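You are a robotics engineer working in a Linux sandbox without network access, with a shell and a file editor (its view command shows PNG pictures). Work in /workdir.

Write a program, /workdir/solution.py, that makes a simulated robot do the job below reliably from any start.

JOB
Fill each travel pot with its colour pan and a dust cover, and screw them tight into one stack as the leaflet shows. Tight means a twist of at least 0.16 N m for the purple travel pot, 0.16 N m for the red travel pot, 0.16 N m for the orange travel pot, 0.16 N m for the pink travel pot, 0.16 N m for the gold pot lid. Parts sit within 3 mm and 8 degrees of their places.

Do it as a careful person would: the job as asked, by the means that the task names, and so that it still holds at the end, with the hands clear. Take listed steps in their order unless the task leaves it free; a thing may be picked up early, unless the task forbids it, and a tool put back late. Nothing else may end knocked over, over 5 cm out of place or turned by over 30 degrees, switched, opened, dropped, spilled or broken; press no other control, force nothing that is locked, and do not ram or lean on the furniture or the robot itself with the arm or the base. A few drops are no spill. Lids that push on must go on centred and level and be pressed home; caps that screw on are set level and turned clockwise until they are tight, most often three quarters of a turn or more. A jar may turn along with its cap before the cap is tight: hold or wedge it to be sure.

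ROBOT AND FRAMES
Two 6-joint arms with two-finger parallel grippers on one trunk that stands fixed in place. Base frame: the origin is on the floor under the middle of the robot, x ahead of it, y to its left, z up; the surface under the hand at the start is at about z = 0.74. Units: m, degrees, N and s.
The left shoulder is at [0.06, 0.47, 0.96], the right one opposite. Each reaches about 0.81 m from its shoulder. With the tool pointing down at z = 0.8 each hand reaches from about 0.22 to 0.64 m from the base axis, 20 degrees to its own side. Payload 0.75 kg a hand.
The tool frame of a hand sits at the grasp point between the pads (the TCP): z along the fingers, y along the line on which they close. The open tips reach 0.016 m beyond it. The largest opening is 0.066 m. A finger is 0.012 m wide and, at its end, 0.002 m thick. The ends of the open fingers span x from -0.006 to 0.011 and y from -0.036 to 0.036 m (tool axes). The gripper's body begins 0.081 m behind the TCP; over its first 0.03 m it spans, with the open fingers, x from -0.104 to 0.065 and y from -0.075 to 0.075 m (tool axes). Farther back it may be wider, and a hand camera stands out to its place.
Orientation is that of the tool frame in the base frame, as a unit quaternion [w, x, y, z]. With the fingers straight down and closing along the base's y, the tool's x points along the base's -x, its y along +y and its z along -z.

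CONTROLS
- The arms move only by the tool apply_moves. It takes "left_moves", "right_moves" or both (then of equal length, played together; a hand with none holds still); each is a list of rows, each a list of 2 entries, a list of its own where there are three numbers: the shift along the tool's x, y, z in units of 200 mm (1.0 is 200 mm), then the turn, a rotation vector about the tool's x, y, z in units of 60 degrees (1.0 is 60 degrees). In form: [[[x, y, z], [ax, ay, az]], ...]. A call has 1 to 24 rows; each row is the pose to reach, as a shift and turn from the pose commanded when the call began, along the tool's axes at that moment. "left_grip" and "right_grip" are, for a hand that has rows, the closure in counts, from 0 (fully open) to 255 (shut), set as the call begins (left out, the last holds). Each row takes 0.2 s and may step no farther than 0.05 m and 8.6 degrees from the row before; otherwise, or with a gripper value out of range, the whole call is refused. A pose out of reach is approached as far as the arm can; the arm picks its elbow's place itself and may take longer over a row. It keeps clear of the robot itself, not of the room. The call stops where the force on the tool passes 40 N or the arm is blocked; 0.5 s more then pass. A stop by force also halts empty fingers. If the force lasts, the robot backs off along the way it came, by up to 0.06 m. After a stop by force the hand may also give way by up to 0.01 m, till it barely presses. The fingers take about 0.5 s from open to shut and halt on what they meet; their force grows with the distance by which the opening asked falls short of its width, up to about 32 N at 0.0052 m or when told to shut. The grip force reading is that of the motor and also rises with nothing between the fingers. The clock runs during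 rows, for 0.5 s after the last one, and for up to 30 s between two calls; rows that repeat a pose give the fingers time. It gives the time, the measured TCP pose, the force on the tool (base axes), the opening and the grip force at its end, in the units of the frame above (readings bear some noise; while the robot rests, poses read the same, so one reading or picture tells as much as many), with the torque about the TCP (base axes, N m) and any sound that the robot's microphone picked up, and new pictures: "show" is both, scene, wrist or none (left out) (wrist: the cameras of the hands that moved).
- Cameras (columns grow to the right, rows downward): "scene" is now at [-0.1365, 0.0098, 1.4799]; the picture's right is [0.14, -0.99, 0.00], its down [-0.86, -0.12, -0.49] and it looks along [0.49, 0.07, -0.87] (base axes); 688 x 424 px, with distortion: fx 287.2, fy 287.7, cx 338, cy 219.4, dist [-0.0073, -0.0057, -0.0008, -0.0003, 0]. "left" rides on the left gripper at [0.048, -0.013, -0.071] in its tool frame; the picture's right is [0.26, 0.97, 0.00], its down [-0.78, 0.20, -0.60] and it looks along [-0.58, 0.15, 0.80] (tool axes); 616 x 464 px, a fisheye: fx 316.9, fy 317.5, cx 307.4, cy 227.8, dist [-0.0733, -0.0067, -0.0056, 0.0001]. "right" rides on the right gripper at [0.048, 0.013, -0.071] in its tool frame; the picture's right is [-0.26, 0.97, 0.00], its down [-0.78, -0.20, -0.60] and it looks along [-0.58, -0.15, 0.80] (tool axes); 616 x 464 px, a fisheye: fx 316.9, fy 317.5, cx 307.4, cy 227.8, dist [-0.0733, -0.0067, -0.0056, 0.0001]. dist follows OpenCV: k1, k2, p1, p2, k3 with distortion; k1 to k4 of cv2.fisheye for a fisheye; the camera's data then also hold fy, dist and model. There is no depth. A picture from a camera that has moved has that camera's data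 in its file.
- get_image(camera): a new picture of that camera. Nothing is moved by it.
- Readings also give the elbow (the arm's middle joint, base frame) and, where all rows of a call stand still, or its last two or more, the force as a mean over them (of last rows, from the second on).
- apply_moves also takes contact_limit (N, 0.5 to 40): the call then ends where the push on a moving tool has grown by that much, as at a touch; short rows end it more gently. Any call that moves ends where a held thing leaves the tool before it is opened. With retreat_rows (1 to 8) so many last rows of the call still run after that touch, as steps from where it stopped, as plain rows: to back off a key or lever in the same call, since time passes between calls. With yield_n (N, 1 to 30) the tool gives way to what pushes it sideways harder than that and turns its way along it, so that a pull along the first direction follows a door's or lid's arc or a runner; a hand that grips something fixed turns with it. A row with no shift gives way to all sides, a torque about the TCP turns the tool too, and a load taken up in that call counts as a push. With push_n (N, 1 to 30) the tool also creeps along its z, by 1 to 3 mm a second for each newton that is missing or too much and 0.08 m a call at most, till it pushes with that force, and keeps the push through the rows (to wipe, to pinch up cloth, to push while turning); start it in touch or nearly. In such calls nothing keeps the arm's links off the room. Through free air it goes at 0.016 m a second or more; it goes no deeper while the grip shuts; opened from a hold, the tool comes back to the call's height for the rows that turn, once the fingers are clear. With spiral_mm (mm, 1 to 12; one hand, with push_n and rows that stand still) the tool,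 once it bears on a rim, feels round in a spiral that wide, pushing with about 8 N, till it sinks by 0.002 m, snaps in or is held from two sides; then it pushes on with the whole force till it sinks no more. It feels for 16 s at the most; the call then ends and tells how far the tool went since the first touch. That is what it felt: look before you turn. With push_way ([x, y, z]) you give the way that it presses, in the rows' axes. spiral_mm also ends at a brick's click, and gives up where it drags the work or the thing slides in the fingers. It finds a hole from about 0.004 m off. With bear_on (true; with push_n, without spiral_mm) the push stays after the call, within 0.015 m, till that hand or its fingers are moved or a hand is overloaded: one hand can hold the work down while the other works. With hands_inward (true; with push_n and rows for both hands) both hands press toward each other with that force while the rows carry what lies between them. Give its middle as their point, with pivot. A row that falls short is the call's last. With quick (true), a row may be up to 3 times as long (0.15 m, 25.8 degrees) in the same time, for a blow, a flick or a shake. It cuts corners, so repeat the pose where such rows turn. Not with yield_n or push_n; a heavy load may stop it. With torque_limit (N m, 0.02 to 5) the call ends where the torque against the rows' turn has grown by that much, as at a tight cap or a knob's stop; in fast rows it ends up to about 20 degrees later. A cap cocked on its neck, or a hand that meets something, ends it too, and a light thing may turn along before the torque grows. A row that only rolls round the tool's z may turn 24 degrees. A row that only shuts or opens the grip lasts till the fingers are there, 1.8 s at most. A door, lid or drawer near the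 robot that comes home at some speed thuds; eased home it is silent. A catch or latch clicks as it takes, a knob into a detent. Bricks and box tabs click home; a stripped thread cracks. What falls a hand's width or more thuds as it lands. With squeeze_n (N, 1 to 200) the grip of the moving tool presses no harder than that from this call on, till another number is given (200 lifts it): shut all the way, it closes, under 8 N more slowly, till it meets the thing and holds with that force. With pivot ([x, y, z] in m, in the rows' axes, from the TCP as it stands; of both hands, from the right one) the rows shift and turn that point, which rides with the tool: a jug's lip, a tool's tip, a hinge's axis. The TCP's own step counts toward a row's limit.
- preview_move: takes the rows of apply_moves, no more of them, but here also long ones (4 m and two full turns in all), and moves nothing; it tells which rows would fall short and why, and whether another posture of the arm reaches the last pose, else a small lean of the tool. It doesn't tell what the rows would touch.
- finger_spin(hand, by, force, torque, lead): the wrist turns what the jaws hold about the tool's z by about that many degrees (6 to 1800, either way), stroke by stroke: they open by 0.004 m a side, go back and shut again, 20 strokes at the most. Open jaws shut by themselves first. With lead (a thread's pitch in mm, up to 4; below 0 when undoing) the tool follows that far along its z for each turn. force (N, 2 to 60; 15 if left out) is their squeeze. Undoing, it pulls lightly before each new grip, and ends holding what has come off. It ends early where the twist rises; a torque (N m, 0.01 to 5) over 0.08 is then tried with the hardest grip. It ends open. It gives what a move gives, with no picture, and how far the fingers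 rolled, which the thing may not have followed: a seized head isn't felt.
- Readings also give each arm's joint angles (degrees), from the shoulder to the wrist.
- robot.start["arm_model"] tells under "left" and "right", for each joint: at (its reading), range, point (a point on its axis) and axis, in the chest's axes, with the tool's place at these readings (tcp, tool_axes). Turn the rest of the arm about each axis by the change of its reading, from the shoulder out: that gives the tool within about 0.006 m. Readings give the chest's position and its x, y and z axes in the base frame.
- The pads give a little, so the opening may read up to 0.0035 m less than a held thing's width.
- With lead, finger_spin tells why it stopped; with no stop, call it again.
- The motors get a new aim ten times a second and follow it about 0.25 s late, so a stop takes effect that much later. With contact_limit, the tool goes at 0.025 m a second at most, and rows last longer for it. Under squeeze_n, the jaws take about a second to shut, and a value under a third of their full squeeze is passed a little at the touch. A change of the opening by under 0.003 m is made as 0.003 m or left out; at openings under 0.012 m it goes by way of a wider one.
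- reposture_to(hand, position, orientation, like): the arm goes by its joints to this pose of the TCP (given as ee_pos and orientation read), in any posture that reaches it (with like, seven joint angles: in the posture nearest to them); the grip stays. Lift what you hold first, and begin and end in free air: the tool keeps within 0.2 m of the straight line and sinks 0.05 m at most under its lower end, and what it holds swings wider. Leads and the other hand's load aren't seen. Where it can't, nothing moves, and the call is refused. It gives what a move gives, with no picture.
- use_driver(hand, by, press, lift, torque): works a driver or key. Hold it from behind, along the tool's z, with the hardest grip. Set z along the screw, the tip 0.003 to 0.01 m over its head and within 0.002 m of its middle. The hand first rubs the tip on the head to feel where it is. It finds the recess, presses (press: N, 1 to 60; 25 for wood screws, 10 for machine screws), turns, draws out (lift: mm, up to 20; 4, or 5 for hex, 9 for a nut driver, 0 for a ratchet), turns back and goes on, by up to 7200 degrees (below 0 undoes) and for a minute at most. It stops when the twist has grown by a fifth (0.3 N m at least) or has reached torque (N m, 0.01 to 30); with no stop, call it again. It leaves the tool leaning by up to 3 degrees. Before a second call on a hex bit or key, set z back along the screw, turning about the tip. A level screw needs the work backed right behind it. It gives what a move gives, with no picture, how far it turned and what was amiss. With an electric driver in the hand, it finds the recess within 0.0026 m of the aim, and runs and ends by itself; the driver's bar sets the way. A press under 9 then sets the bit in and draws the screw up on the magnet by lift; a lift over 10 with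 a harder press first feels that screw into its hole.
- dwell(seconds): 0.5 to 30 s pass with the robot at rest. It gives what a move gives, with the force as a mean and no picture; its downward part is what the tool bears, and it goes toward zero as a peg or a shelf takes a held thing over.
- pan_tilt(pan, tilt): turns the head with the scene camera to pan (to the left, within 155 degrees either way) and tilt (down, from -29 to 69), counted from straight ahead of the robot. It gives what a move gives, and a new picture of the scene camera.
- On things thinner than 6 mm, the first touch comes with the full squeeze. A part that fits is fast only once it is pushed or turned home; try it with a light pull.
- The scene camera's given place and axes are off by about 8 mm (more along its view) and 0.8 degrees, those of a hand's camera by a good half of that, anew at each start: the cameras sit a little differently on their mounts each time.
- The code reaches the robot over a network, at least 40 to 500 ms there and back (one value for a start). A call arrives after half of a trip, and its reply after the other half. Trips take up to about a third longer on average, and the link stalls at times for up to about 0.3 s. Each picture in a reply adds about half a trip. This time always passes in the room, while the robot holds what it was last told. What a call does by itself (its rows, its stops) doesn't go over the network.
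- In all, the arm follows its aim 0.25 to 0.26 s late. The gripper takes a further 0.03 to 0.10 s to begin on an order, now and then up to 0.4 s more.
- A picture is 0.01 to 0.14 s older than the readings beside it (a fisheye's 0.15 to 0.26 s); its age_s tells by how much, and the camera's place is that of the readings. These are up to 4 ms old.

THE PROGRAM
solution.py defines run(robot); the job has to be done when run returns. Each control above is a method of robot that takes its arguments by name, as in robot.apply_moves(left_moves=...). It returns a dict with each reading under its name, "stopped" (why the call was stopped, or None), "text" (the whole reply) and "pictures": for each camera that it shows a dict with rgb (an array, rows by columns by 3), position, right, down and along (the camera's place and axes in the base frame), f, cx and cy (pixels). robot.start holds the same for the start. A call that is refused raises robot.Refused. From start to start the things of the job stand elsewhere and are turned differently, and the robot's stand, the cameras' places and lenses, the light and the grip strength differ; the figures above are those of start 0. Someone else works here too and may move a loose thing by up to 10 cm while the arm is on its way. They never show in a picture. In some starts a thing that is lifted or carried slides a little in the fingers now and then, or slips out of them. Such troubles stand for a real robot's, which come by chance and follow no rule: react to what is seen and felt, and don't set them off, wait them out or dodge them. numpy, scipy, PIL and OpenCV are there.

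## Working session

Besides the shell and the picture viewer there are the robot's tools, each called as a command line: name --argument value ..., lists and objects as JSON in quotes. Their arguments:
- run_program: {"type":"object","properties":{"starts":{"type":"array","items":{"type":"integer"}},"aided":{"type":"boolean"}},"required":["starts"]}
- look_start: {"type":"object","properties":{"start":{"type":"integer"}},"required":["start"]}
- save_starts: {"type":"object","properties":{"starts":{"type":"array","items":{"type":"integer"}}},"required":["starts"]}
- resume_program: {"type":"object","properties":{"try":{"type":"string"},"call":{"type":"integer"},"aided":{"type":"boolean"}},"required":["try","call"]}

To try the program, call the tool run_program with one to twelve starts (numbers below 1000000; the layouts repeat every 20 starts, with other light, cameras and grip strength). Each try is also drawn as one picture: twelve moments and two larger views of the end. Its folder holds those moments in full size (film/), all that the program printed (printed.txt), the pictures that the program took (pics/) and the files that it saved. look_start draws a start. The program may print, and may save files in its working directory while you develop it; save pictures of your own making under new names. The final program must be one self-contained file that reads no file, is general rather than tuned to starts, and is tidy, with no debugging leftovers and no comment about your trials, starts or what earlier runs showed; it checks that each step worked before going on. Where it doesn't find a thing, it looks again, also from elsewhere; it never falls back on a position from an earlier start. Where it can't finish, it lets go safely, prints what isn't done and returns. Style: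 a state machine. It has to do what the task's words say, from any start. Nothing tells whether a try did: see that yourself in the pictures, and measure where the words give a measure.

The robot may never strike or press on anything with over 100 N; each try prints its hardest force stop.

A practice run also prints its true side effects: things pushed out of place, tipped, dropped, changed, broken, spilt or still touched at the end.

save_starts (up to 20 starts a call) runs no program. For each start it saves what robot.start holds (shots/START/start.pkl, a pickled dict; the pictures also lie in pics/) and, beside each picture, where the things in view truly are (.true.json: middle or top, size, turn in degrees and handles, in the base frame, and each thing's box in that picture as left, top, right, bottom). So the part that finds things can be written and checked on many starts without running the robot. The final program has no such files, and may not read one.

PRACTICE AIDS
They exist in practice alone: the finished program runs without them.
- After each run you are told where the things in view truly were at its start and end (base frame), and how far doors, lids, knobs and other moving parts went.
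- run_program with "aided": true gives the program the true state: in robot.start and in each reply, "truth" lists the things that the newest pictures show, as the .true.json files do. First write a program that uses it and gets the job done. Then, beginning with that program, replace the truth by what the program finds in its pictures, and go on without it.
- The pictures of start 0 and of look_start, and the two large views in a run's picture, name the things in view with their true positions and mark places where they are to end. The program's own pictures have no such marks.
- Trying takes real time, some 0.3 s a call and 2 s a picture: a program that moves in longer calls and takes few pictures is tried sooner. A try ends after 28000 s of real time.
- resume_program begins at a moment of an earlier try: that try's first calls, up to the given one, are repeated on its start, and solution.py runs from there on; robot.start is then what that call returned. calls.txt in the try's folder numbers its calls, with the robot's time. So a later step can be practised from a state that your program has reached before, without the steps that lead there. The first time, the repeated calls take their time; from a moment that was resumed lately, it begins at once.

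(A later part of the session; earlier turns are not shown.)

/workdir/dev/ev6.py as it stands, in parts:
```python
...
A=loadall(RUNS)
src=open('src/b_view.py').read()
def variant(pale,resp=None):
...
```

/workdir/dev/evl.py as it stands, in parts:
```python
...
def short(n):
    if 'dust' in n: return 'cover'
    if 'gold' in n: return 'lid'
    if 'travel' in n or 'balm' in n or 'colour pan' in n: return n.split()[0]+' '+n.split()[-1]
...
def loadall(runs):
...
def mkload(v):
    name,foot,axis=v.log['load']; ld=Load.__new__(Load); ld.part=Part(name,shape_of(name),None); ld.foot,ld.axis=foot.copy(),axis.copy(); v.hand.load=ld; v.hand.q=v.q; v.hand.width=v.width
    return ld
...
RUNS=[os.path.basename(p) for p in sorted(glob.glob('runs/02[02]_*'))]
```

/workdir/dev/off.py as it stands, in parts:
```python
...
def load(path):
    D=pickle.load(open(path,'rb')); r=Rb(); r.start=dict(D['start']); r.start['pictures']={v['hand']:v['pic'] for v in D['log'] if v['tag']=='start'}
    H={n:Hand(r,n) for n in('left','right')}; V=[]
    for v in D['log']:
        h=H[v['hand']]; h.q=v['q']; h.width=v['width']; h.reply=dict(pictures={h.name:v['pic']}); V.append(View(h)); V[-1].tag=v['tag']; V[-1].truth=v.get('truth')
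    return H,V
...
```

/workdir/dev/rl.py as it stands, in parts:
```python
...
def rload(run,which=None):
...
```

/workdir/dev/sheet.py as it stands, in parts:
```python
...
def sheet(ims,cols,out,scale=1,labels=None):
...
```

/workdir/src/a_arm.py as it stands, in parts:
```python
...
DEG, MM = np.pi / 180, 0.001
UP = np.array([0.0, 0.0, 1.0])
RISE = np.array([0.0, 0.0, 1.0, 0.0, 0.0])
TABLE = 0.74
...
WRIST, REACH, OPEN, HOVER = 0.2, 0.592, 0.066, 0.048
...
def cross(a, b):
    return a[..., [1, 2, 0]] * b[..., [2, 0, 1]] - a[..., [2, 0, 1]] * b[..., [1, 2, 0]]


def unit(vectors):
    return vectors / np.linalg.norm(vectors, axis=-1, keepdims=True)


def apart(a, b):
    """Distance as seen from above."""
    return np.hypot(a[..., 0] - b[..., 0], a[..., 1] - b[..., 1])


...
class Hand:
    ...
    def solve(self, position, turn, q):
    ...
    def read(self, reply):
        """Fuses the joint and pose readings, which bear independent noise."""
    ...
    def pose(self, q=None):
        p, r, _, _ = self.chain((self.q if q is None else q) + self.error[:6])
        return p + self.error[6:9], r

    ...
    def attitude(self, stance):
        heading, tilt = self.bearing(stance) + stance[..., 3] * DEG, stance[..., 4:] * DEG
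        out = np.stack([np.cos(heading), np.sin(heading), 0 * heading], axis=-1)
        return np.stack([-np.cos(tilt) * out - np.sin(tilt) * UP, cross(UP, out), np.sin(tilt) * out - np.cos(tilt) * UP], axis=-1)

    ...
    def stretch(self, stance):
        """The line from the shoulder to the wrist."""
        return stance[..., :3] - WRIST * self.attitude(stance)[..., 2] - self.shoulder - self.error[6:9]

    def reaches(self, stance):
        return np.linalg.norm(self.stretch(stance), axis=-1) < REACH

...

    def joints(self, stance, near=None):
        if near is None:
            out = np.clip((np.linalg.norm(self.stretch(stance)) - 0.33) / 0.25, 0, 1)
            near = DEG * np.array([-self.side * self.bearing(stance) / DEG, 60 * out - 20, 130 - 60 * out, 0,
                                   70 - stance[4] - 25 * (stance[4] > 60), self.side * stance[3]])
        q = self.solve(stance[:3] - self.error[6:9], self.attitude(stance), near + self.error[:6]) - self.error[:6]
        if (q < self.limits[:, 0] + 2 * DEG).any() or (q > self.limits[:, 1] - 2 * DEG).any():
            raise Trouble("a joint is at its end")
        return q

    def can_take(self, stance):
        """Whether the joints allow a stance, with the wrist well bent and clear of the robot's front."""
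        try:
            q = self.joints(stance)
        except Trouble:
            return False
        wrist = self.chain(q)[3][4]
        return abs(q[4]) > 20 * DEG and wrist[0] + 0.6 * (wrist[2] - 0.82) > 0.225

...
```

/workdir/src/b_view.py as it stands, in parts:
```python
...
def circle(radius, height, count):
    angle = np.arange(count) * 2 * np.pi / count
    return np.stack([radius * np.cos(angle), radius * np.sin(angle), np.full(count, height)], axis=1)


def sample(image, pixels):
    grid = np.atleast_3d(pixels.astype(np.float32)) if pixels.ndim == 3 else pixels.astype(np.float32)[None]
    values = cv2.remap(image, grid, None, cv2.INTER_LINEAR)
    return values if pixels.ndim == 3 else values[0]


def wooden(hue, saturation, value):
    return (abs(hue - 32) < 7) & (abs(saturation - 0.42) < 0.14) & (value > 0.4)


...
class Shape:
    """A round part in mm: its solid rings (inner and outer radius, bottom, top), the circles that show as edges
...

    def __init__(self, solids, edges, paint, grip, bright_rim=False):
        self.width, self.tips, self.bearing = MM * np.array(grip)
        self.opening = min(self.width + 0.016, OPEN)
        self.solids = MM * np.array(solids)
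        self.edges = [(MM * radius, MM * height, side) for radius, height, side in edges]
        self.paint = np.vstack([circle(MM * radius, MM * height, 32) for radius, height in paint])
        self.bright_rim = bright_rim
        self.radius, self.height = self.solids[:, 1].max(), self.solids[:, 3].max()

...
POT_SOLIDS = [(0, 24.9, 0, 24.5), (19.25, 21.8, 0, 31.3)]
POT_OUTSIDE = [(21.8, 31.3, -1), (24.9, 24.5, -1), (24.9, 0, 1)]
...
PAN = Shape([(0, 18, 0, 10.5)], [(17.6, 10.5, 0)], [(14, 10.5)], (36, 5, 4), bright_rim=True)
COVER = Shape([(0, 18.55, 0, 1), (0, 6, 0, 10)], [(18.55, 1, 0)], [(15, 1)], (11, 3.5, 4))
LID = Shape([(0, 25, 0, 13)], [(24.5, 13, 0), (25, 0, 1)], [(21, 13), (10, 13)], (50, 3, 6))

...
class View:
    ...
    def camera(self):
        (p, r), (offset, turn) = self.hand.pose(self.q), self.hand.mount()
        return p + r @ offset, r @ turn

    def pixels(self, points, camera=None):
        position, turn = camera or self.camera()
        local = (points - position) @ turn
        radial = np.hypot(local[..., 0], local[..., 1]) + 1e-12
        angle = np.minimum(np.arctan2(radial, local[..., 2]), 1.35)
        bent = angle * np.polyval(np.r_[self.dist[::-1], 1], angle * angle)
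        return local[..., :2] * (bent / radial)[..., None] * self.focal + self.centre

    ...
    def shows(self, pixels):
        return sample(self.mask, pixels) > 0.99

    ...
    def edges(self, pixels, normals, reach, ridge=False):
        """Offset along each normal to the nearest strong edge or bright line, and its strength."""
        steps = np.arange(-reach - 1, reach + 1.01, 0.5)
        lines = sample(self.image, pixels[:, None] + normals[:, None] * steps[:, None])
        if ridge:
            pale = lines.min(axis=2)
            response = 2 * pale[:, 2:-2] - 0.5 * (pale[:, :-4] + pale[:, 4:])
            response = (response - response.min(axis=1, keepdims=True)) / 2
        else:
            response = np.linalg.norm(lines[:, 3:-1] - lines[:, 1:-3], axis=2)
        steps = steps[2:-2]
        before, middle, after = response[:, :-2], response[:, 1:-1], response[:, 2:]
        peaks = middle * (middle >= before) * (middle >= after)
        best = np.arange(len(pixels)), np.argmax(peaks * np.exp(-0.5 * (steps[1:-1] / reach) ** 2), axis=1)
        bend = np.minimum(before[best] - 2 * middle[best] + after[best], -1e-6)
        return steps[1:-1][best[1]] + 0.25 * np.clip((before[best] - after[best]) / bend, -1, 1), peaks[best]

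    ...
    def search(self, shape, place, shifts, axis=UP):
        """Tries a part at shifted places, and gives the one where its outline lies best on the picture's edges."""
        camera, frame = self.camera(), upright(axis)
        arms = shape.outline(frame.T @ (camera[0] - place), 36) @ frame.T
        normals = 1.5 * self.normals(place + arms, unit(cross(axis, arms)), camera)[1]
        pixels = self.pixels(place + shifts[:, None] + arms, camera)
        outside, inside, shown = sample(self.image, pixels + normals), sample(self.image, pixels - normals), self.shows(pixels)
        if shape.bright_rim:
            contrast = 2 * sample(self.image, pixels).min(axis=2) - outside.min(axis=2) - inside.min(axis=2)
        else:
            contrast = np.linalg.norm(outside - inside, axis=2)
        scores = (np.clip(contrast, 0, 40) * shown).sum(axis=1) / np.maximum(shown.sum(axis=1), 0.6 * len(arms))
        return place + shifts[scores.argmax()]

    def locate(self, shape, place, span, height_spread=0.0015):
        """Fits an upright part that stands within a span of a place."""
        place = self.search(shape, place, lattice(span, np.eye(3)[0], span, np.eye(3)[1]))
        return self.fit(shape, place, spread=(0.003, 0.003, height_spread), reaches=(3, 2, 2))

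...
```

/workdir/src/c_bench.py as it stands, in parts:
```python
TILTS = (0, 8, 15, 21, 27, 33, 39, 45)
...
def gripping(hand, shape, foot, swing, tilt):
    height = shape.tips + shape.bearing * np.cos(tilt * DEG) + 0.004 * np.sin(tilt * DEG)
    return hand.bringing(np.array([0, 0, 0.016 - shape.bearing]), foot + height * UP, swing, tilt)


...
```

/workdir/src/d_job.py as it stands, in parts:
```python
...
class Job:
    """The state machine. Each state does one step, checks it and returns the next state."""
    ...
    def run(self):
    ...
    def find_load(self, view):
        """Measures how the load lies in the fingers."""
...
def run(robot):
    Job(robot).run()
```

```bash
cd /workdir && python3 - <<'EOF'
def sub(f,a,b):
    s=open(f).read(); assert s.count(a)==1,(f,a,s.count(a)); open(f,'w').write(s.replace(a,b))
f='src/b_view.py'
sub(f,"pale = lines.min(axis=2)\n            response = 2 * pale[:, 2:-2] - 0.5 * (pale[:, :-4] + pale[:, 4:])","grey = greyness(lines)\n            response = 2 * grey[:, 2:-2] - 0.5 * (grey[:, :-4] + grey[:, 4:])")
sub(f,"2 * sample(self.image, pixels).min(axis=2) - outside.min(axis=2) - inside.min(axis=2)","2 * greyness(sample(self.image, pixels)) - greyness(outside) - greyness(inside)")
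sub(f,"def wooden(","def greyness(rgb):\n    return 200 * rgb.min(axis=-1) / (rgb.max(axis=-1) + 10)\n\n\ndef wooden(")
s=open(f).read().replace('bright_rim','metal_rim').replace('nearest strong edge or bright line','nearest strong edge or grey line'); open(f,'w').write(s)
EOF
cat > dev/ev7.py <<'EOF'
exec(open('dev/evl.py').read())
A=loadall(RUNS); ims=[];names=[]; C=[]
for v in A:
    for n,t,_ in v.T:
        if n==sys.argv[1]:
            d=np.linalg.norm(t-v.camera()[0]); px=v.pixels((t+circle(0.025,0.013,16)))
            if v.shows(px).mean()>0.6: C.append((d,v,t))
C.sort(key=lambda c:c[0])
for d,v,t in C[:12]:
    c=(v.pixels((t+0.008*UP)[None])[0]).astype(int); H=int(10.5/d)
    im=cv2.copyMakeBorder(cv2.cvtColor(v.rgb,cv2.COLOR_RGB2BGR),H,H,H,H,0)[c[1]:c[1]+2*H,c[0]:c[0]+2*H]
    ims.append(cv2.resize(im,(420,420),interpolation=cv2.INTER_CUBIC)); names.append(f'{v.run[4:]} {v.k} {d:.3f}')
sheet(ims,4,'view/a.png',1,names)
EOF
python3 dev/ev7.py lid
```

```text
(no output)
```

View /workdir/view/a.png

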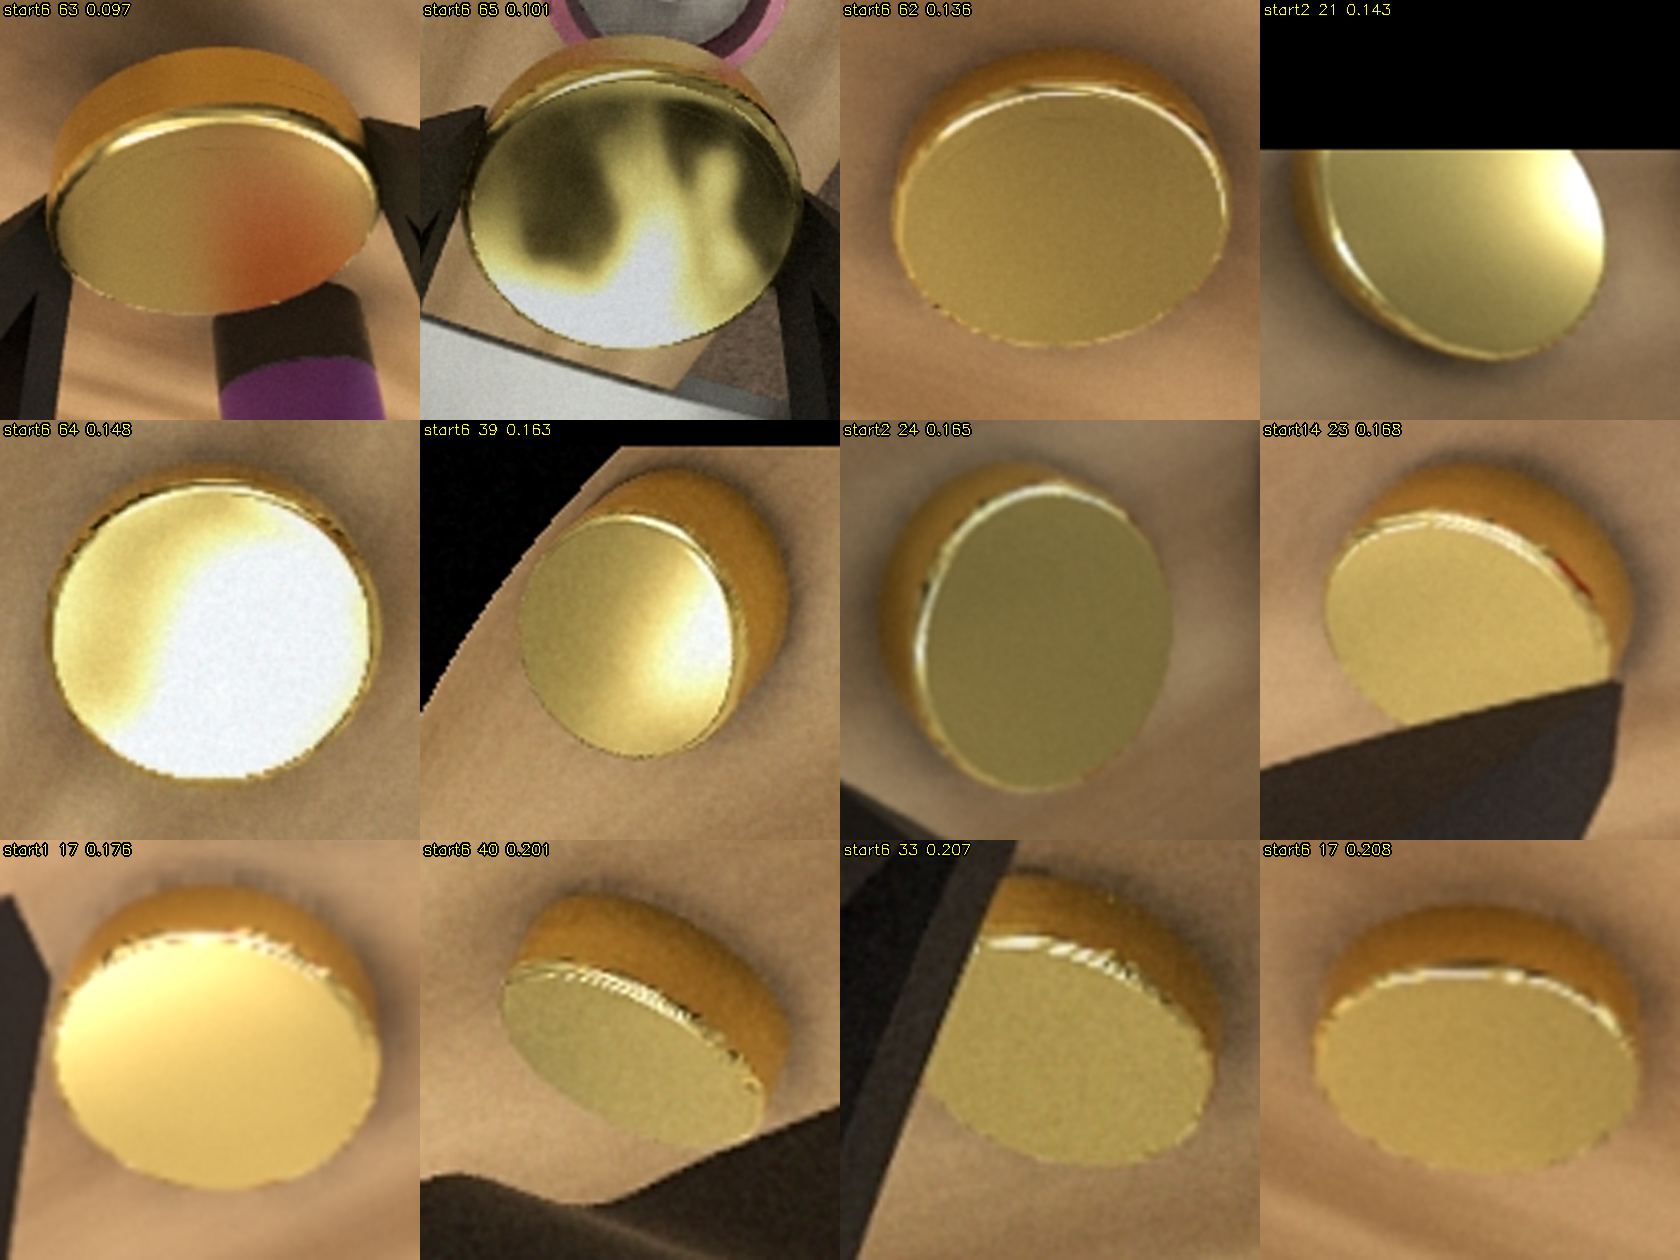

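```bash
cd /workdir && cat > dev/ev8.py <<'EOF'
exec(open('dev/evl.py').read())
A=loadall(RUNS)
def trial(name,shape,maxd=0.23,verbose=False):
    R=[];Hd=[]
    for v in A:
        p,r=v.hand.pose(v.q)
        if v.log['load'] and v.log['load'][0]==name:
            ld=mkload(v); ld.part.shape=shape; f0,a0=ld.foot.copy(),ld.axis.copy()
            try: f=Job.find_load(None,v); Hd.append(np.r_[1000*(ld.foot-f0),(ld.axis-a0)[:2]/DEG,100*f.support])
            except Trouble: print('fail')
            continue
        for n,t,_ in v.T:
            d=np.linalg.norm(t-v.camera()[0])
            if n==name and d<maxd and t[2]==TABLE and v.shows(v.pixels((t+circle(0.025,0.013,16)))).mean()>0.8 and not any(m!=n and apart(q,t)<0.01 for m,q,_ in v.T):
                f=v.locate(shape,t,0.008,0.01)
                w=unit(t-v.camera()[0]); e=f.place-t; s=unit(cross(w,UP))
                R.append([1000*e@w,1000*e@cross(s,w),1000*e@s,100*f.support])
    R=np.array(R); print(len(R),'along,up,side mean',R.mean(0),'sd',R.std(0),'min sup %.0f'%R[:,3].min()); 
    if len(Hd)<4: print('   held',*Hd)
    else: Hd=np.array(Hd); print('   held',Hd.mean(0),Hd.std(0))
P=[(21, 13), (10, 13)]
for e in ([(24.5,13,0),(25,0,1)],[(24.6,12.2,-1),(25,0,1)],[(24.6,12.2,-1),(25,0,1),(23,13,1)],[(24.3,12.4,-1),(25,0,1),(23,13,1)],[(24.3,12.4,-1),(24.8,0,1),(23.4,13,1)],[(24.3,12.4,-1),(24.8,0,1),(22.6,13,1)]):
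    print(e); trial('lid',Shape([(0,25,0,11),(0,23,0,13)],e,P,(50,3,6)))
P=[(21.8, 28), (23, 24.6), (24.45, 16)]
for e in ([(19.0, 28.5, -1), (19.25, 31.3, 1)],[(19.25,31.3,1)],[(19.25,31.3,0)],[(19.0,26.5,-1),(19.25,31.3,1)],[(18.5,27.5,-1),(19.25,31.3,1)],[(19.25,25,-1),(19.25,31.3,1)]):
    print(e); trial('black pot',Shape(POT_SOLIDS,e+POT_OUTSIDE,P,(49.8,4,12)),0.19)
EOF
python3 dev/ev8.py; python3 dev/ev7.py "black pot"
```

```text
[(24.5, 13, 0), (25, 0, 1)]
8 along,up,side mean [ 3.4 -0.1 -0.1 83.7] sd [1.7 0.7 0.7 6.3] min sup 73
   held [-0.5 -0.3 -0.3 -0.2  0.3 90.4] [ 0.2  0.6  0.7  3.2 -0.1 82.6]
[(24.6, 12.2, -1), (25, 0, 1)]
8 along,up,side mean [ 0.7 -0.1 -0.2 85.5] sd [1.8 0.9 0.9 9.6] min sup 67
   held [-0.4 -0.3 -1.2  0.3  1.  94.1] [ 0.4  0.6 -0.2  2.8 -0.5 94.8]
[(24.6, 12.2, -1), (25, 0, 1), (23, 13, 1)]
8 along,up,side mean [ 1.  -0.2 -0.3 83.2] sd [1.7 0.8 0.8 8.4] min sup 70
   held [-0.5 -0.3 -1.   0.6  0.4 90.5] [ 0.8  0.4 -0.9  0.4 -0.9 82.4]
[(24.3, 12.4, -1), (25, 0, 1), (23, 13, 1)]
8 along,up,side mean [ 0.9  0.  -0.3 82.5] sd [ 1.4  0.8  0.7 10.8] min sup 55
   held [-0.5 -0.2 -1.   0.6  0.5 88.5] [ 0.8  0.4 -1.   0.6 -1.  84.7]
[(24.3, 12.4, -1), (24.8, 0, 1), (23.4, 13, 1)]
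8 along,up,side mean [ 0.6 -0.   0.1 80. ] sd [1.  0.8 0.9 5. ] min sup 73
   held [ 0.  -0.2 -1.9 -0.3  0.4 90.1] [ 1.6 -0.2 -2.3 -1.5  0.3 84.8]
[(24.3, 12.4, -1), (24.8, 0, 1), (22.6, 13, 1)]
8 along,up,side mean [-0.9 -0.3 -0.2 81.2] sd [1.3 0.9 0.9 6.9] min sup 70
   held [-0.4 -0.3 -0.9  1.1  0.8 88. ] [ 0.8  0.4 -0.8  1.9 -1.2 86.3]
[(19.0, 28.5, -1), (19.25, 31.3, 1)]
16 along,up,side mean [-0.2 -0.2  0.  62.6] sd [ 0.7  1.   1.  11. ] min sup 45
   held [-0.2 -0.1  2.8 -0.6  0.2 71.7] [1.1 0.2 1.9 1.1 0.2 6.7]
[(19.25, 31.3, 1)]
16 along,up,side mean [-0.6 -0.2  0.1 71.5] sd [ 0.9  1.   0.9 20.5] min sup 44
   held [-0.1  0.   1.3 -0.3  0.3 96. ] [0.5 0.1 2.1 2.1 0.2 5.5]
[(19.25, 31.3, 0)]
16 along,up,side mean [-0.5 -0.1  0.  73.8] sd [ 0.8  0.9  1.  16. ] min sup 46
   held [-0.2  0.   1.2  0.6  0.2 92.7] [0.5 0.1 1.9 0.2 0.4 2.6]
[(19.0, 26.5, -1), (19.25, 31.3, 1)]
16 along,up,side mean [-0.6 -0.1  0.  73.5] sd [ 0.7  1.   1.  19.7] min sup 48
   held [-0.1 -0.   1.2  0.4  0.3 95. ] [0.6 0.1 1.8 0.2 0.3 3.9]
[(18.5, 27.5, -1), (19.25, 31.3, 1)]
16 along,up,side mean [-0.7 -0.1 -0.  67.4] sd [ 0.6  0.9  1.  20.7] min sup 39
   held [ 0.  -0.1  1.   0.8  0.4 76.9] [0.8 0.3 1.4 0.9 0.3 1.9]
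[(19.25, 25, -1), (19.25, 31.3, 1)]
16 along,up,side mean [-0.7 -0.   0.  64.9] sd [ 0.7  1.   1.  13.5] min sup 46
   held [-0.1  0.   0.7  0.8  0.2 68.6] [0.5 0.  1.9 0.3 0.4 3.6]
```

View /workdir/view/a.png

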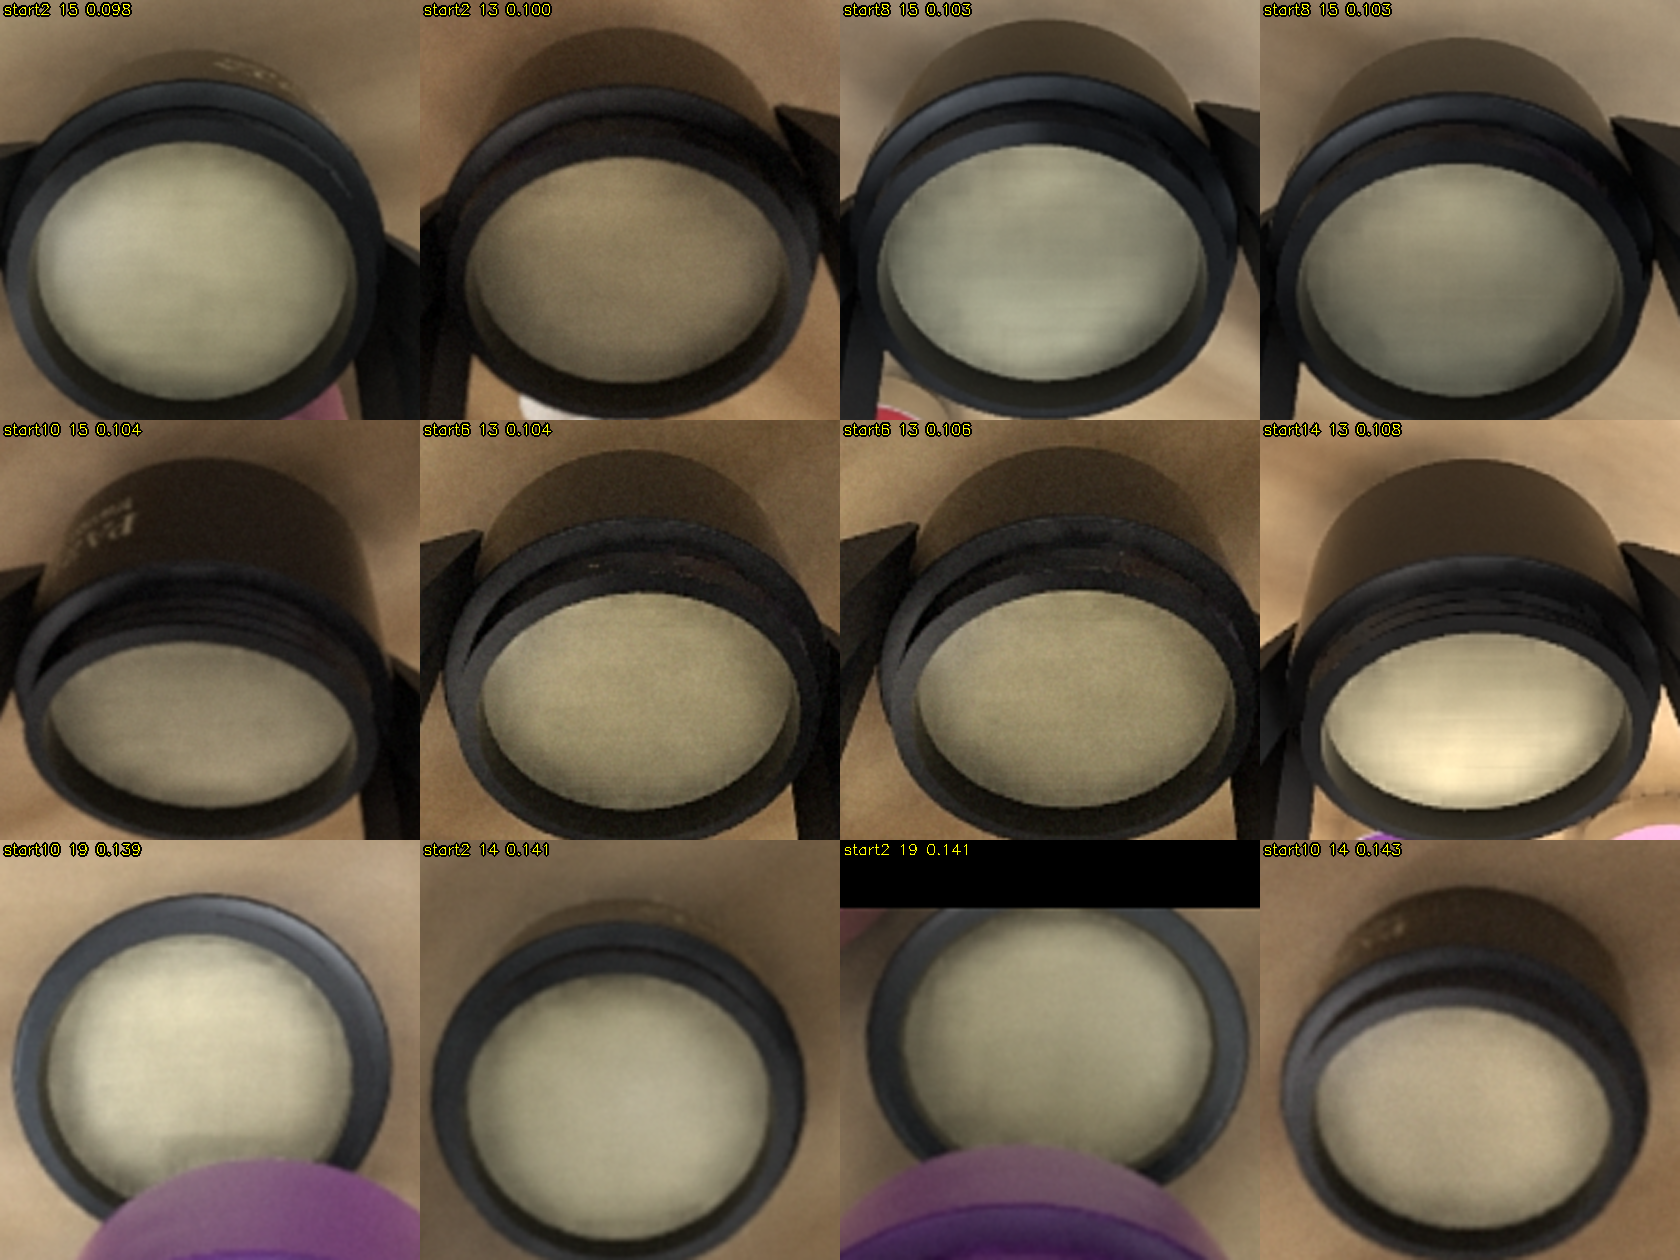

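```bash
cd /workdir && python3 - <<'EOF'
def sub(f,a,b):
    s=open(f).read(); assert s.count(a)==1,(f,a,s.count(a)); open(f,'w').write(s.replace(a,b))
f='src/b_view.py'
sub(f,"(19.0, 28.5, -1)","(19.0, 26.5, -1)")
sub(f,"Shape([(0, 25, 0, 13)], [(24.5, 13, 0), (25, 0, 1)],","Shape([(0, 25, 0, 11), (0, 23, 0, 13)], [(24.5, 12.3, -1), (23.1, 13, 1), (24.9, 0, 1)],")
EOF
cat > dev/ev9.py <<'EOF'
exec(open('dev/evl.py').read())
D=pickle.load(open('runs/022_start8/log.pkl','rb'))
for k,v in enumerate(D['log']):
    for t in v['truth'] or []:
        if 'orange travel' in t['name']: print(k,v['tag'],v['done'],t['centre'],end='; ')
H,V=rload('022_start10',[21]); h=H['right']; print(); print(h.limits/DEG,V[21].q/DEG, h.error[:6]/DEG)
for t in (21,27,33,39,45):
    s=gripping(h,PAN,np.array([.5556,.0272,.7396]),0,t); q=h.solve(s[:3]-h.error[6:9],h.attitude(s),V[21].q)-h.error[:6]; print(t,q/DEG,np.linalg.norm(h.stretch(s)))
EOF
python3 dev/ev9.py; tail -8 runs/022_start8/trace.txt | cut -c1-150
```

```text
0 start 0 [0.453, 0.149, 0.756]; 1 start 0 [0.453, 0.149, 0.756]; 2 survey 0 [0.453, 0.149, 0.756]; 3 survey 0 [0.453, 0.149, 0.756]; 4 survey 0 [0.453, 0.149, 0.756]; 5 survey 0 [0.453, 0.149, 0.756]; 6 survey 0 [0.453, 0.149, 0.756]; 7 survey 0 [0.453, 0.149, 0.756]; 8 survey 0 [0.453, 0.149, 0.756]; 9 survey 0 [0.453, 0.149, 0.756]; 10 survey 0 [0.453, 0.149, 0.756]; 11 survey 0 [0.453, 0.149, 0.756]; 12 pick 0 [0.453, 0.149, 0.756]; 13 put 0 [0.453, 0.149, 0.756]; 14 pick 0 [0.453, 0.149, 0.756]; 15 put 0 [0.453, 0.149, 0.756]; 16 pick 0 [0.453, 0.149, 0.756]; 17 set_on 0 [0.453, 0.149, 0.756]; 18 inspect 0 [0.453, 0.149, 0.756]; 19 pick 1 [0.453, 0.149, 0.756]; 20 fill 1 [0.453, 0.149, 0.756]; 21 inspect 1 [0.453, 0.149, 0.756]; 22 pick 2 [0.453, 0.149, 0.756]; 23 fill 2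 [0.453, 0.149, 0.756]; 24 inspect 2 [0.453, 0.149, 0.756]; 25 pick 3 [0.453, 0.149, 0.756]; 26 put 3 [0.453, 0.149, 0.756]; 27 pick 3 [0.453, 0.149, 0.756]; 28 set_on 3 [0.453, 0.149, 0.756]; 29 inspect 3 [0.453, 0.149, 0.756]; 30 pick 4 [0.453, 0.149, 0.756]; 31 fill 4 [0.453, 0.149, 0.756]; 32 inspect 4 [0.453, 0.149, 0.756]; 33 pick 5 [0.453, 0.149, 0.756]; 34 fill 5 [0.453, 0.149, 0.756]; 35 inspect 5 [0.453, 0.149, 0.756]; 36 pick 6 [0.522, 0.161, 0.756]; 
[[-175.  175.]
 [-104.   70.]
 [   2.  178.]
 [-175.  175.]
 [-105.  126.]
 [-175.  175.]] [45.2 62.9 40.7 -0.4 44.1  3.6] [-0.1 -0.3  0.1  0.6 -0.4 -4. ]
PICK 6 left orange pot real 582
  #191 407.2 r st [ 250.48 -398.87 1019.42   -0.41   -0.29] w 66.1 F [-1.4, 0.8, -1.8] M [0.08, -0.06, -0.01]  
     miss [ 0.48  1.13 -0.58 -0.41 -0.29] lag [ 0.02 -0.33  0.13 -0.27 -0.04 -0.13]
  #192 411.5 l st [454.88 148.18 807.81  -0.26   0.11] w 66.1 F [-0.2, 0.6, -0.6] M [0.06, -0.02, 0.0]  
     miss [ 0.31 -0.06 -0.19 -0.26  0.11] lag [ 0.01  0.   -0.04  0.01  0.14  0.23]
   view 36 left red pan [ 387 -147  806] t0 y3 | red pot [ 388 -147  806] t0 y-69 | cover [ 387 -147  816] t0 y108
TROUBLE a part is not where it was
RECOVER 6  real 590Traceback (most recent call last):
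  File "/workdir/dev/ev9.py", line 8, in <module>
    s=gripping(h,PAN,np.array([.5556,.0272,.7396]),0,t); q=h.solve(s[:3]-h.error[6:9],h.attitude(s),V[21].q)-h.error[:6]; print(t,q/DEG,np.linalg.norm(h.stretch(s)))
                                                           ~~~~~~~^^^^^^^^^^^^^^^^^^^^^^^^^^^^^^^^^^^^^^^^^^
  File "src/a_arm.py", line 112, in solve
    raise Trouble("out of reach")
Trouble: out of reach
```

```bash
cd /workdir && python3 - <<'EOF'
def sub(f,a,b):
    s=open(f).read(); assert s.count(a)==1,(f,a,s.count(a)); open(f,'w').write(s.replace(a,b))
f='src/a_arm.py'
sub(f,"def joints(self, stance, near=None):","def joints(self, stance, near=None, spare=0.3 * DEG):")
sub(f,"if (q < self.limits[:, 0] + 2 * DEG).any() or (q > self.limits[:, 1] - 2 * DEG).any():","if (q < self.limits[:, 0] + spare).any() or (q > self.limits[:, 1] - spare).any():")
sub(f,"            q = self.joints(stance)\n        except","            q = self.joints(stance, spare=2.5 * DEG)\n        except")
EOF
cat dev/lay.py | head -20; cat > dev/ev10.py <<'EOF'
exec(open('dev/evl.py').read())
H,V=rload('022_start10',[21])
for h in H.values(): h.error[:]=0
L=pickle.load(open('dev/layouts.pkl','rb')); print(type(L), L[0] if not isinstance(L,dict) else list(L.items())[0][1][:2])
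h=H['left']
for d in np.arange(0.6,0.82,0.02):
    row=[]
    for t in TILTS+(52,60):
        s=gripping(h,PAN,np.array([0.06+d*.7,0.47-d*.714,TABLE]),0,t)
        try: q=h.joints(s,spare=-1)/DEG; row.append('%2.0f/%2.0f%s'%(q[1],q[4],' ' if h.reaches(s) and h.reaches(s+HOVER*RISE) else '*'))
        except Trouble: row.append('  -   ')
    print('%.2f'%d,*row)
EOF
python3 dev/ev10.py
```

```text
exec(open('dev/off.py').read())
COL={'purple':(160,50,120),'red':(30,30,200),'orange':(0,130,255),'pink':(180,130,255),'black':(0,0,0),'cover':(200,200,200),'lid':(0,215,255)}
def draw(s,S=420,marks=()):
    im=np.full((int(0.62*S),int(1.1*S),3),255,np.uint8)
    f=lambda p:(int((0.55-p[1])*S),int((0.82-p[0])*S))
    for sd in (1,-1):
        cv2.circle(im,f((0.06,0.47*sd)),int(0.59*S),(200,230,200),1)
    cv2.line(im,f((0.2,0)),f((0.8,0)),(230,230,230))
    for x in LAY[s]:
        n=short(x['name'])
        if n: cv2.circle(im,f(x['centre']),int(x['size'][0]/2*S),COL[n.split()[0]],-1 if 'pan' not in n else 2)
        else:
            cv2.circle(im,f(x['centre']),int(min(x['size'][:2])/2*S),(255,100,0),1); cv2.putText(im,x['name'][:9],f(x['centre']),0,0.3,(255,100,0))
    for p,c in marks: cv2.drawMarker(im,f(p),c,cv2.MARKER_CROSS,12,2)
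    cv2.putText(im,str(s),(4,16),0,0.6,(0,0,0)); cv2.rectangle(im,(0,0),im.shape[1::-1],(0,0,0))
    return im
if __name__=='__main__':
    sheet([draw(s) for s in range(20)],4,'view/a.png',1)
<class 'dict'> [{'name': 'black balm pot', 'centre': [0.536, -0.113, 0.756], 'size': [0.05, 0.05, 0.032], 'yaw': 122.0, 'tilt': 0, 'foot_top_z': [0.74, 0.771], 'box': [54, 157, 86, 182]}, {'name': 'purple colour pan', 'centre': [0.371, -0.239, 0.745], 'size': [0.036, 0.036, 0.011], 'yaw': 27.0, 'tilt': 0, 'foot_top_z': [0.74, 0.751], 'box': [16, 53, 46, 96]}]
0.60 71/82* 59/62  54/48  50/37  48/27  46/16  45/ 6  45/-4  46/-16  48/-29 
0.62   -    66/69* 58/53  54/41  51/30  49/20  48/ 9  48/-1  48/-13  50/-26 
0.64   -      -    64/59  59/46  55/35  53/23  51/13  51/ 2  51/-10  53/-23 
0.66   -      -    77/72* 65/52  60/39  57/28  55/17  54/ 6  54/-6  55/-19 
0.68   -      -      -    76/64* 66/45  61/33  59/21  57/10  57/-2  58/-15 
0.70   -      -      -      -    77/57* 67/39  63/26  61/15  60/ 2  61/-11 
0.72   -      -      -      -      -    80/52* 69/33  66/20  64/ 7  64/-7 
0.74   -      -      -      -      -      -      -    73/27* 69/13  69/-2 
0.76   -      -      -      -      -      -      -      -    77/21* 74/ 5 
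0.78   -      -      -      -      -      -      -      -      -    86/18*
0.80   -      -      -      -      -      -      -      -      -      -   
```

```bash
cd /workdir && cat > dev/ev10.py <<'EOF'
exec(open('dev/evl.py').read())
L=pickle.load(open('dev/layouts.pkl','rb')); R=[]
for s,T in L.items():
    for t in T:
        if short(t['name']):
            p=np.array(t['centre']); R.append((min(apart(p,np.array([0.06,y])) for y in(.47,-.47)),s,short(t['name']),p[:2].tolist(),round(np.hypot(*p[:2]),3)))
for r in sorted(R)[-16:]: print('%.3f'%r[0],*r[1:])
H,V=rload('022_start10',[21]); h=H['right']
for t in (27,33,39,45):
    s=gripping(h,PAN,np.array([.5556,.0272,.7396]),0,t)
    try: print(t,h.joints(s,spare=-1)/DEG,np.linalg.norm(h.stretch(s)))
    except Trouble: pass
print(h.error[6:9], h.shoulder)
EOF
python3 dev/ev10.py
```

```text
0.672 2 cover [0.571, -0.033] 0.572
0.675 11 black pot [0.611, -0.08] 0.616
0.676 16 orange pot [0.573, -0.03] 0.574
0.682 19 purple pot [0.586, 0.036] 0.587
0.682 5 pink pot [0.573, 0.02] 0.573
0.684 9 purple pan [0.728, -0.324] 0.797
0.685 11 cover [0.595, 0.043] 0.597
0.689 9 cover [0.594, -0.035] 0.595
0.692 4 orange pot [0.579, 0.012] 0.579
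0.692 3 red pot [0.588, -0.022] 0.588
0.698 1 purple pan [0.607, 0.036] 0.608
0.705 9 cover [0.644, 0.075] 0.648
0.707 19 cover [0.635, -0.059] 0.638
0.708 1 cover [0.66, -0.095] 0.667
0.708 13 orange pot [0.589, 0.0] 0.589
0.709 14 lid [0.6, 0.01] 0.6
33 [45.2 68.1 39.5 -0.6 40.1  4. ] 0.5871135411488958
39 [45.2 64.  50.5 -0.6 27.1  3.9] 0.5700332001157189
45 [45.2 61.8 58.3 -0.6 15.6  3.9] 0.5549591550420655
[ 0.  0. -0.] [ 0.1 -0.5  1. ]
```

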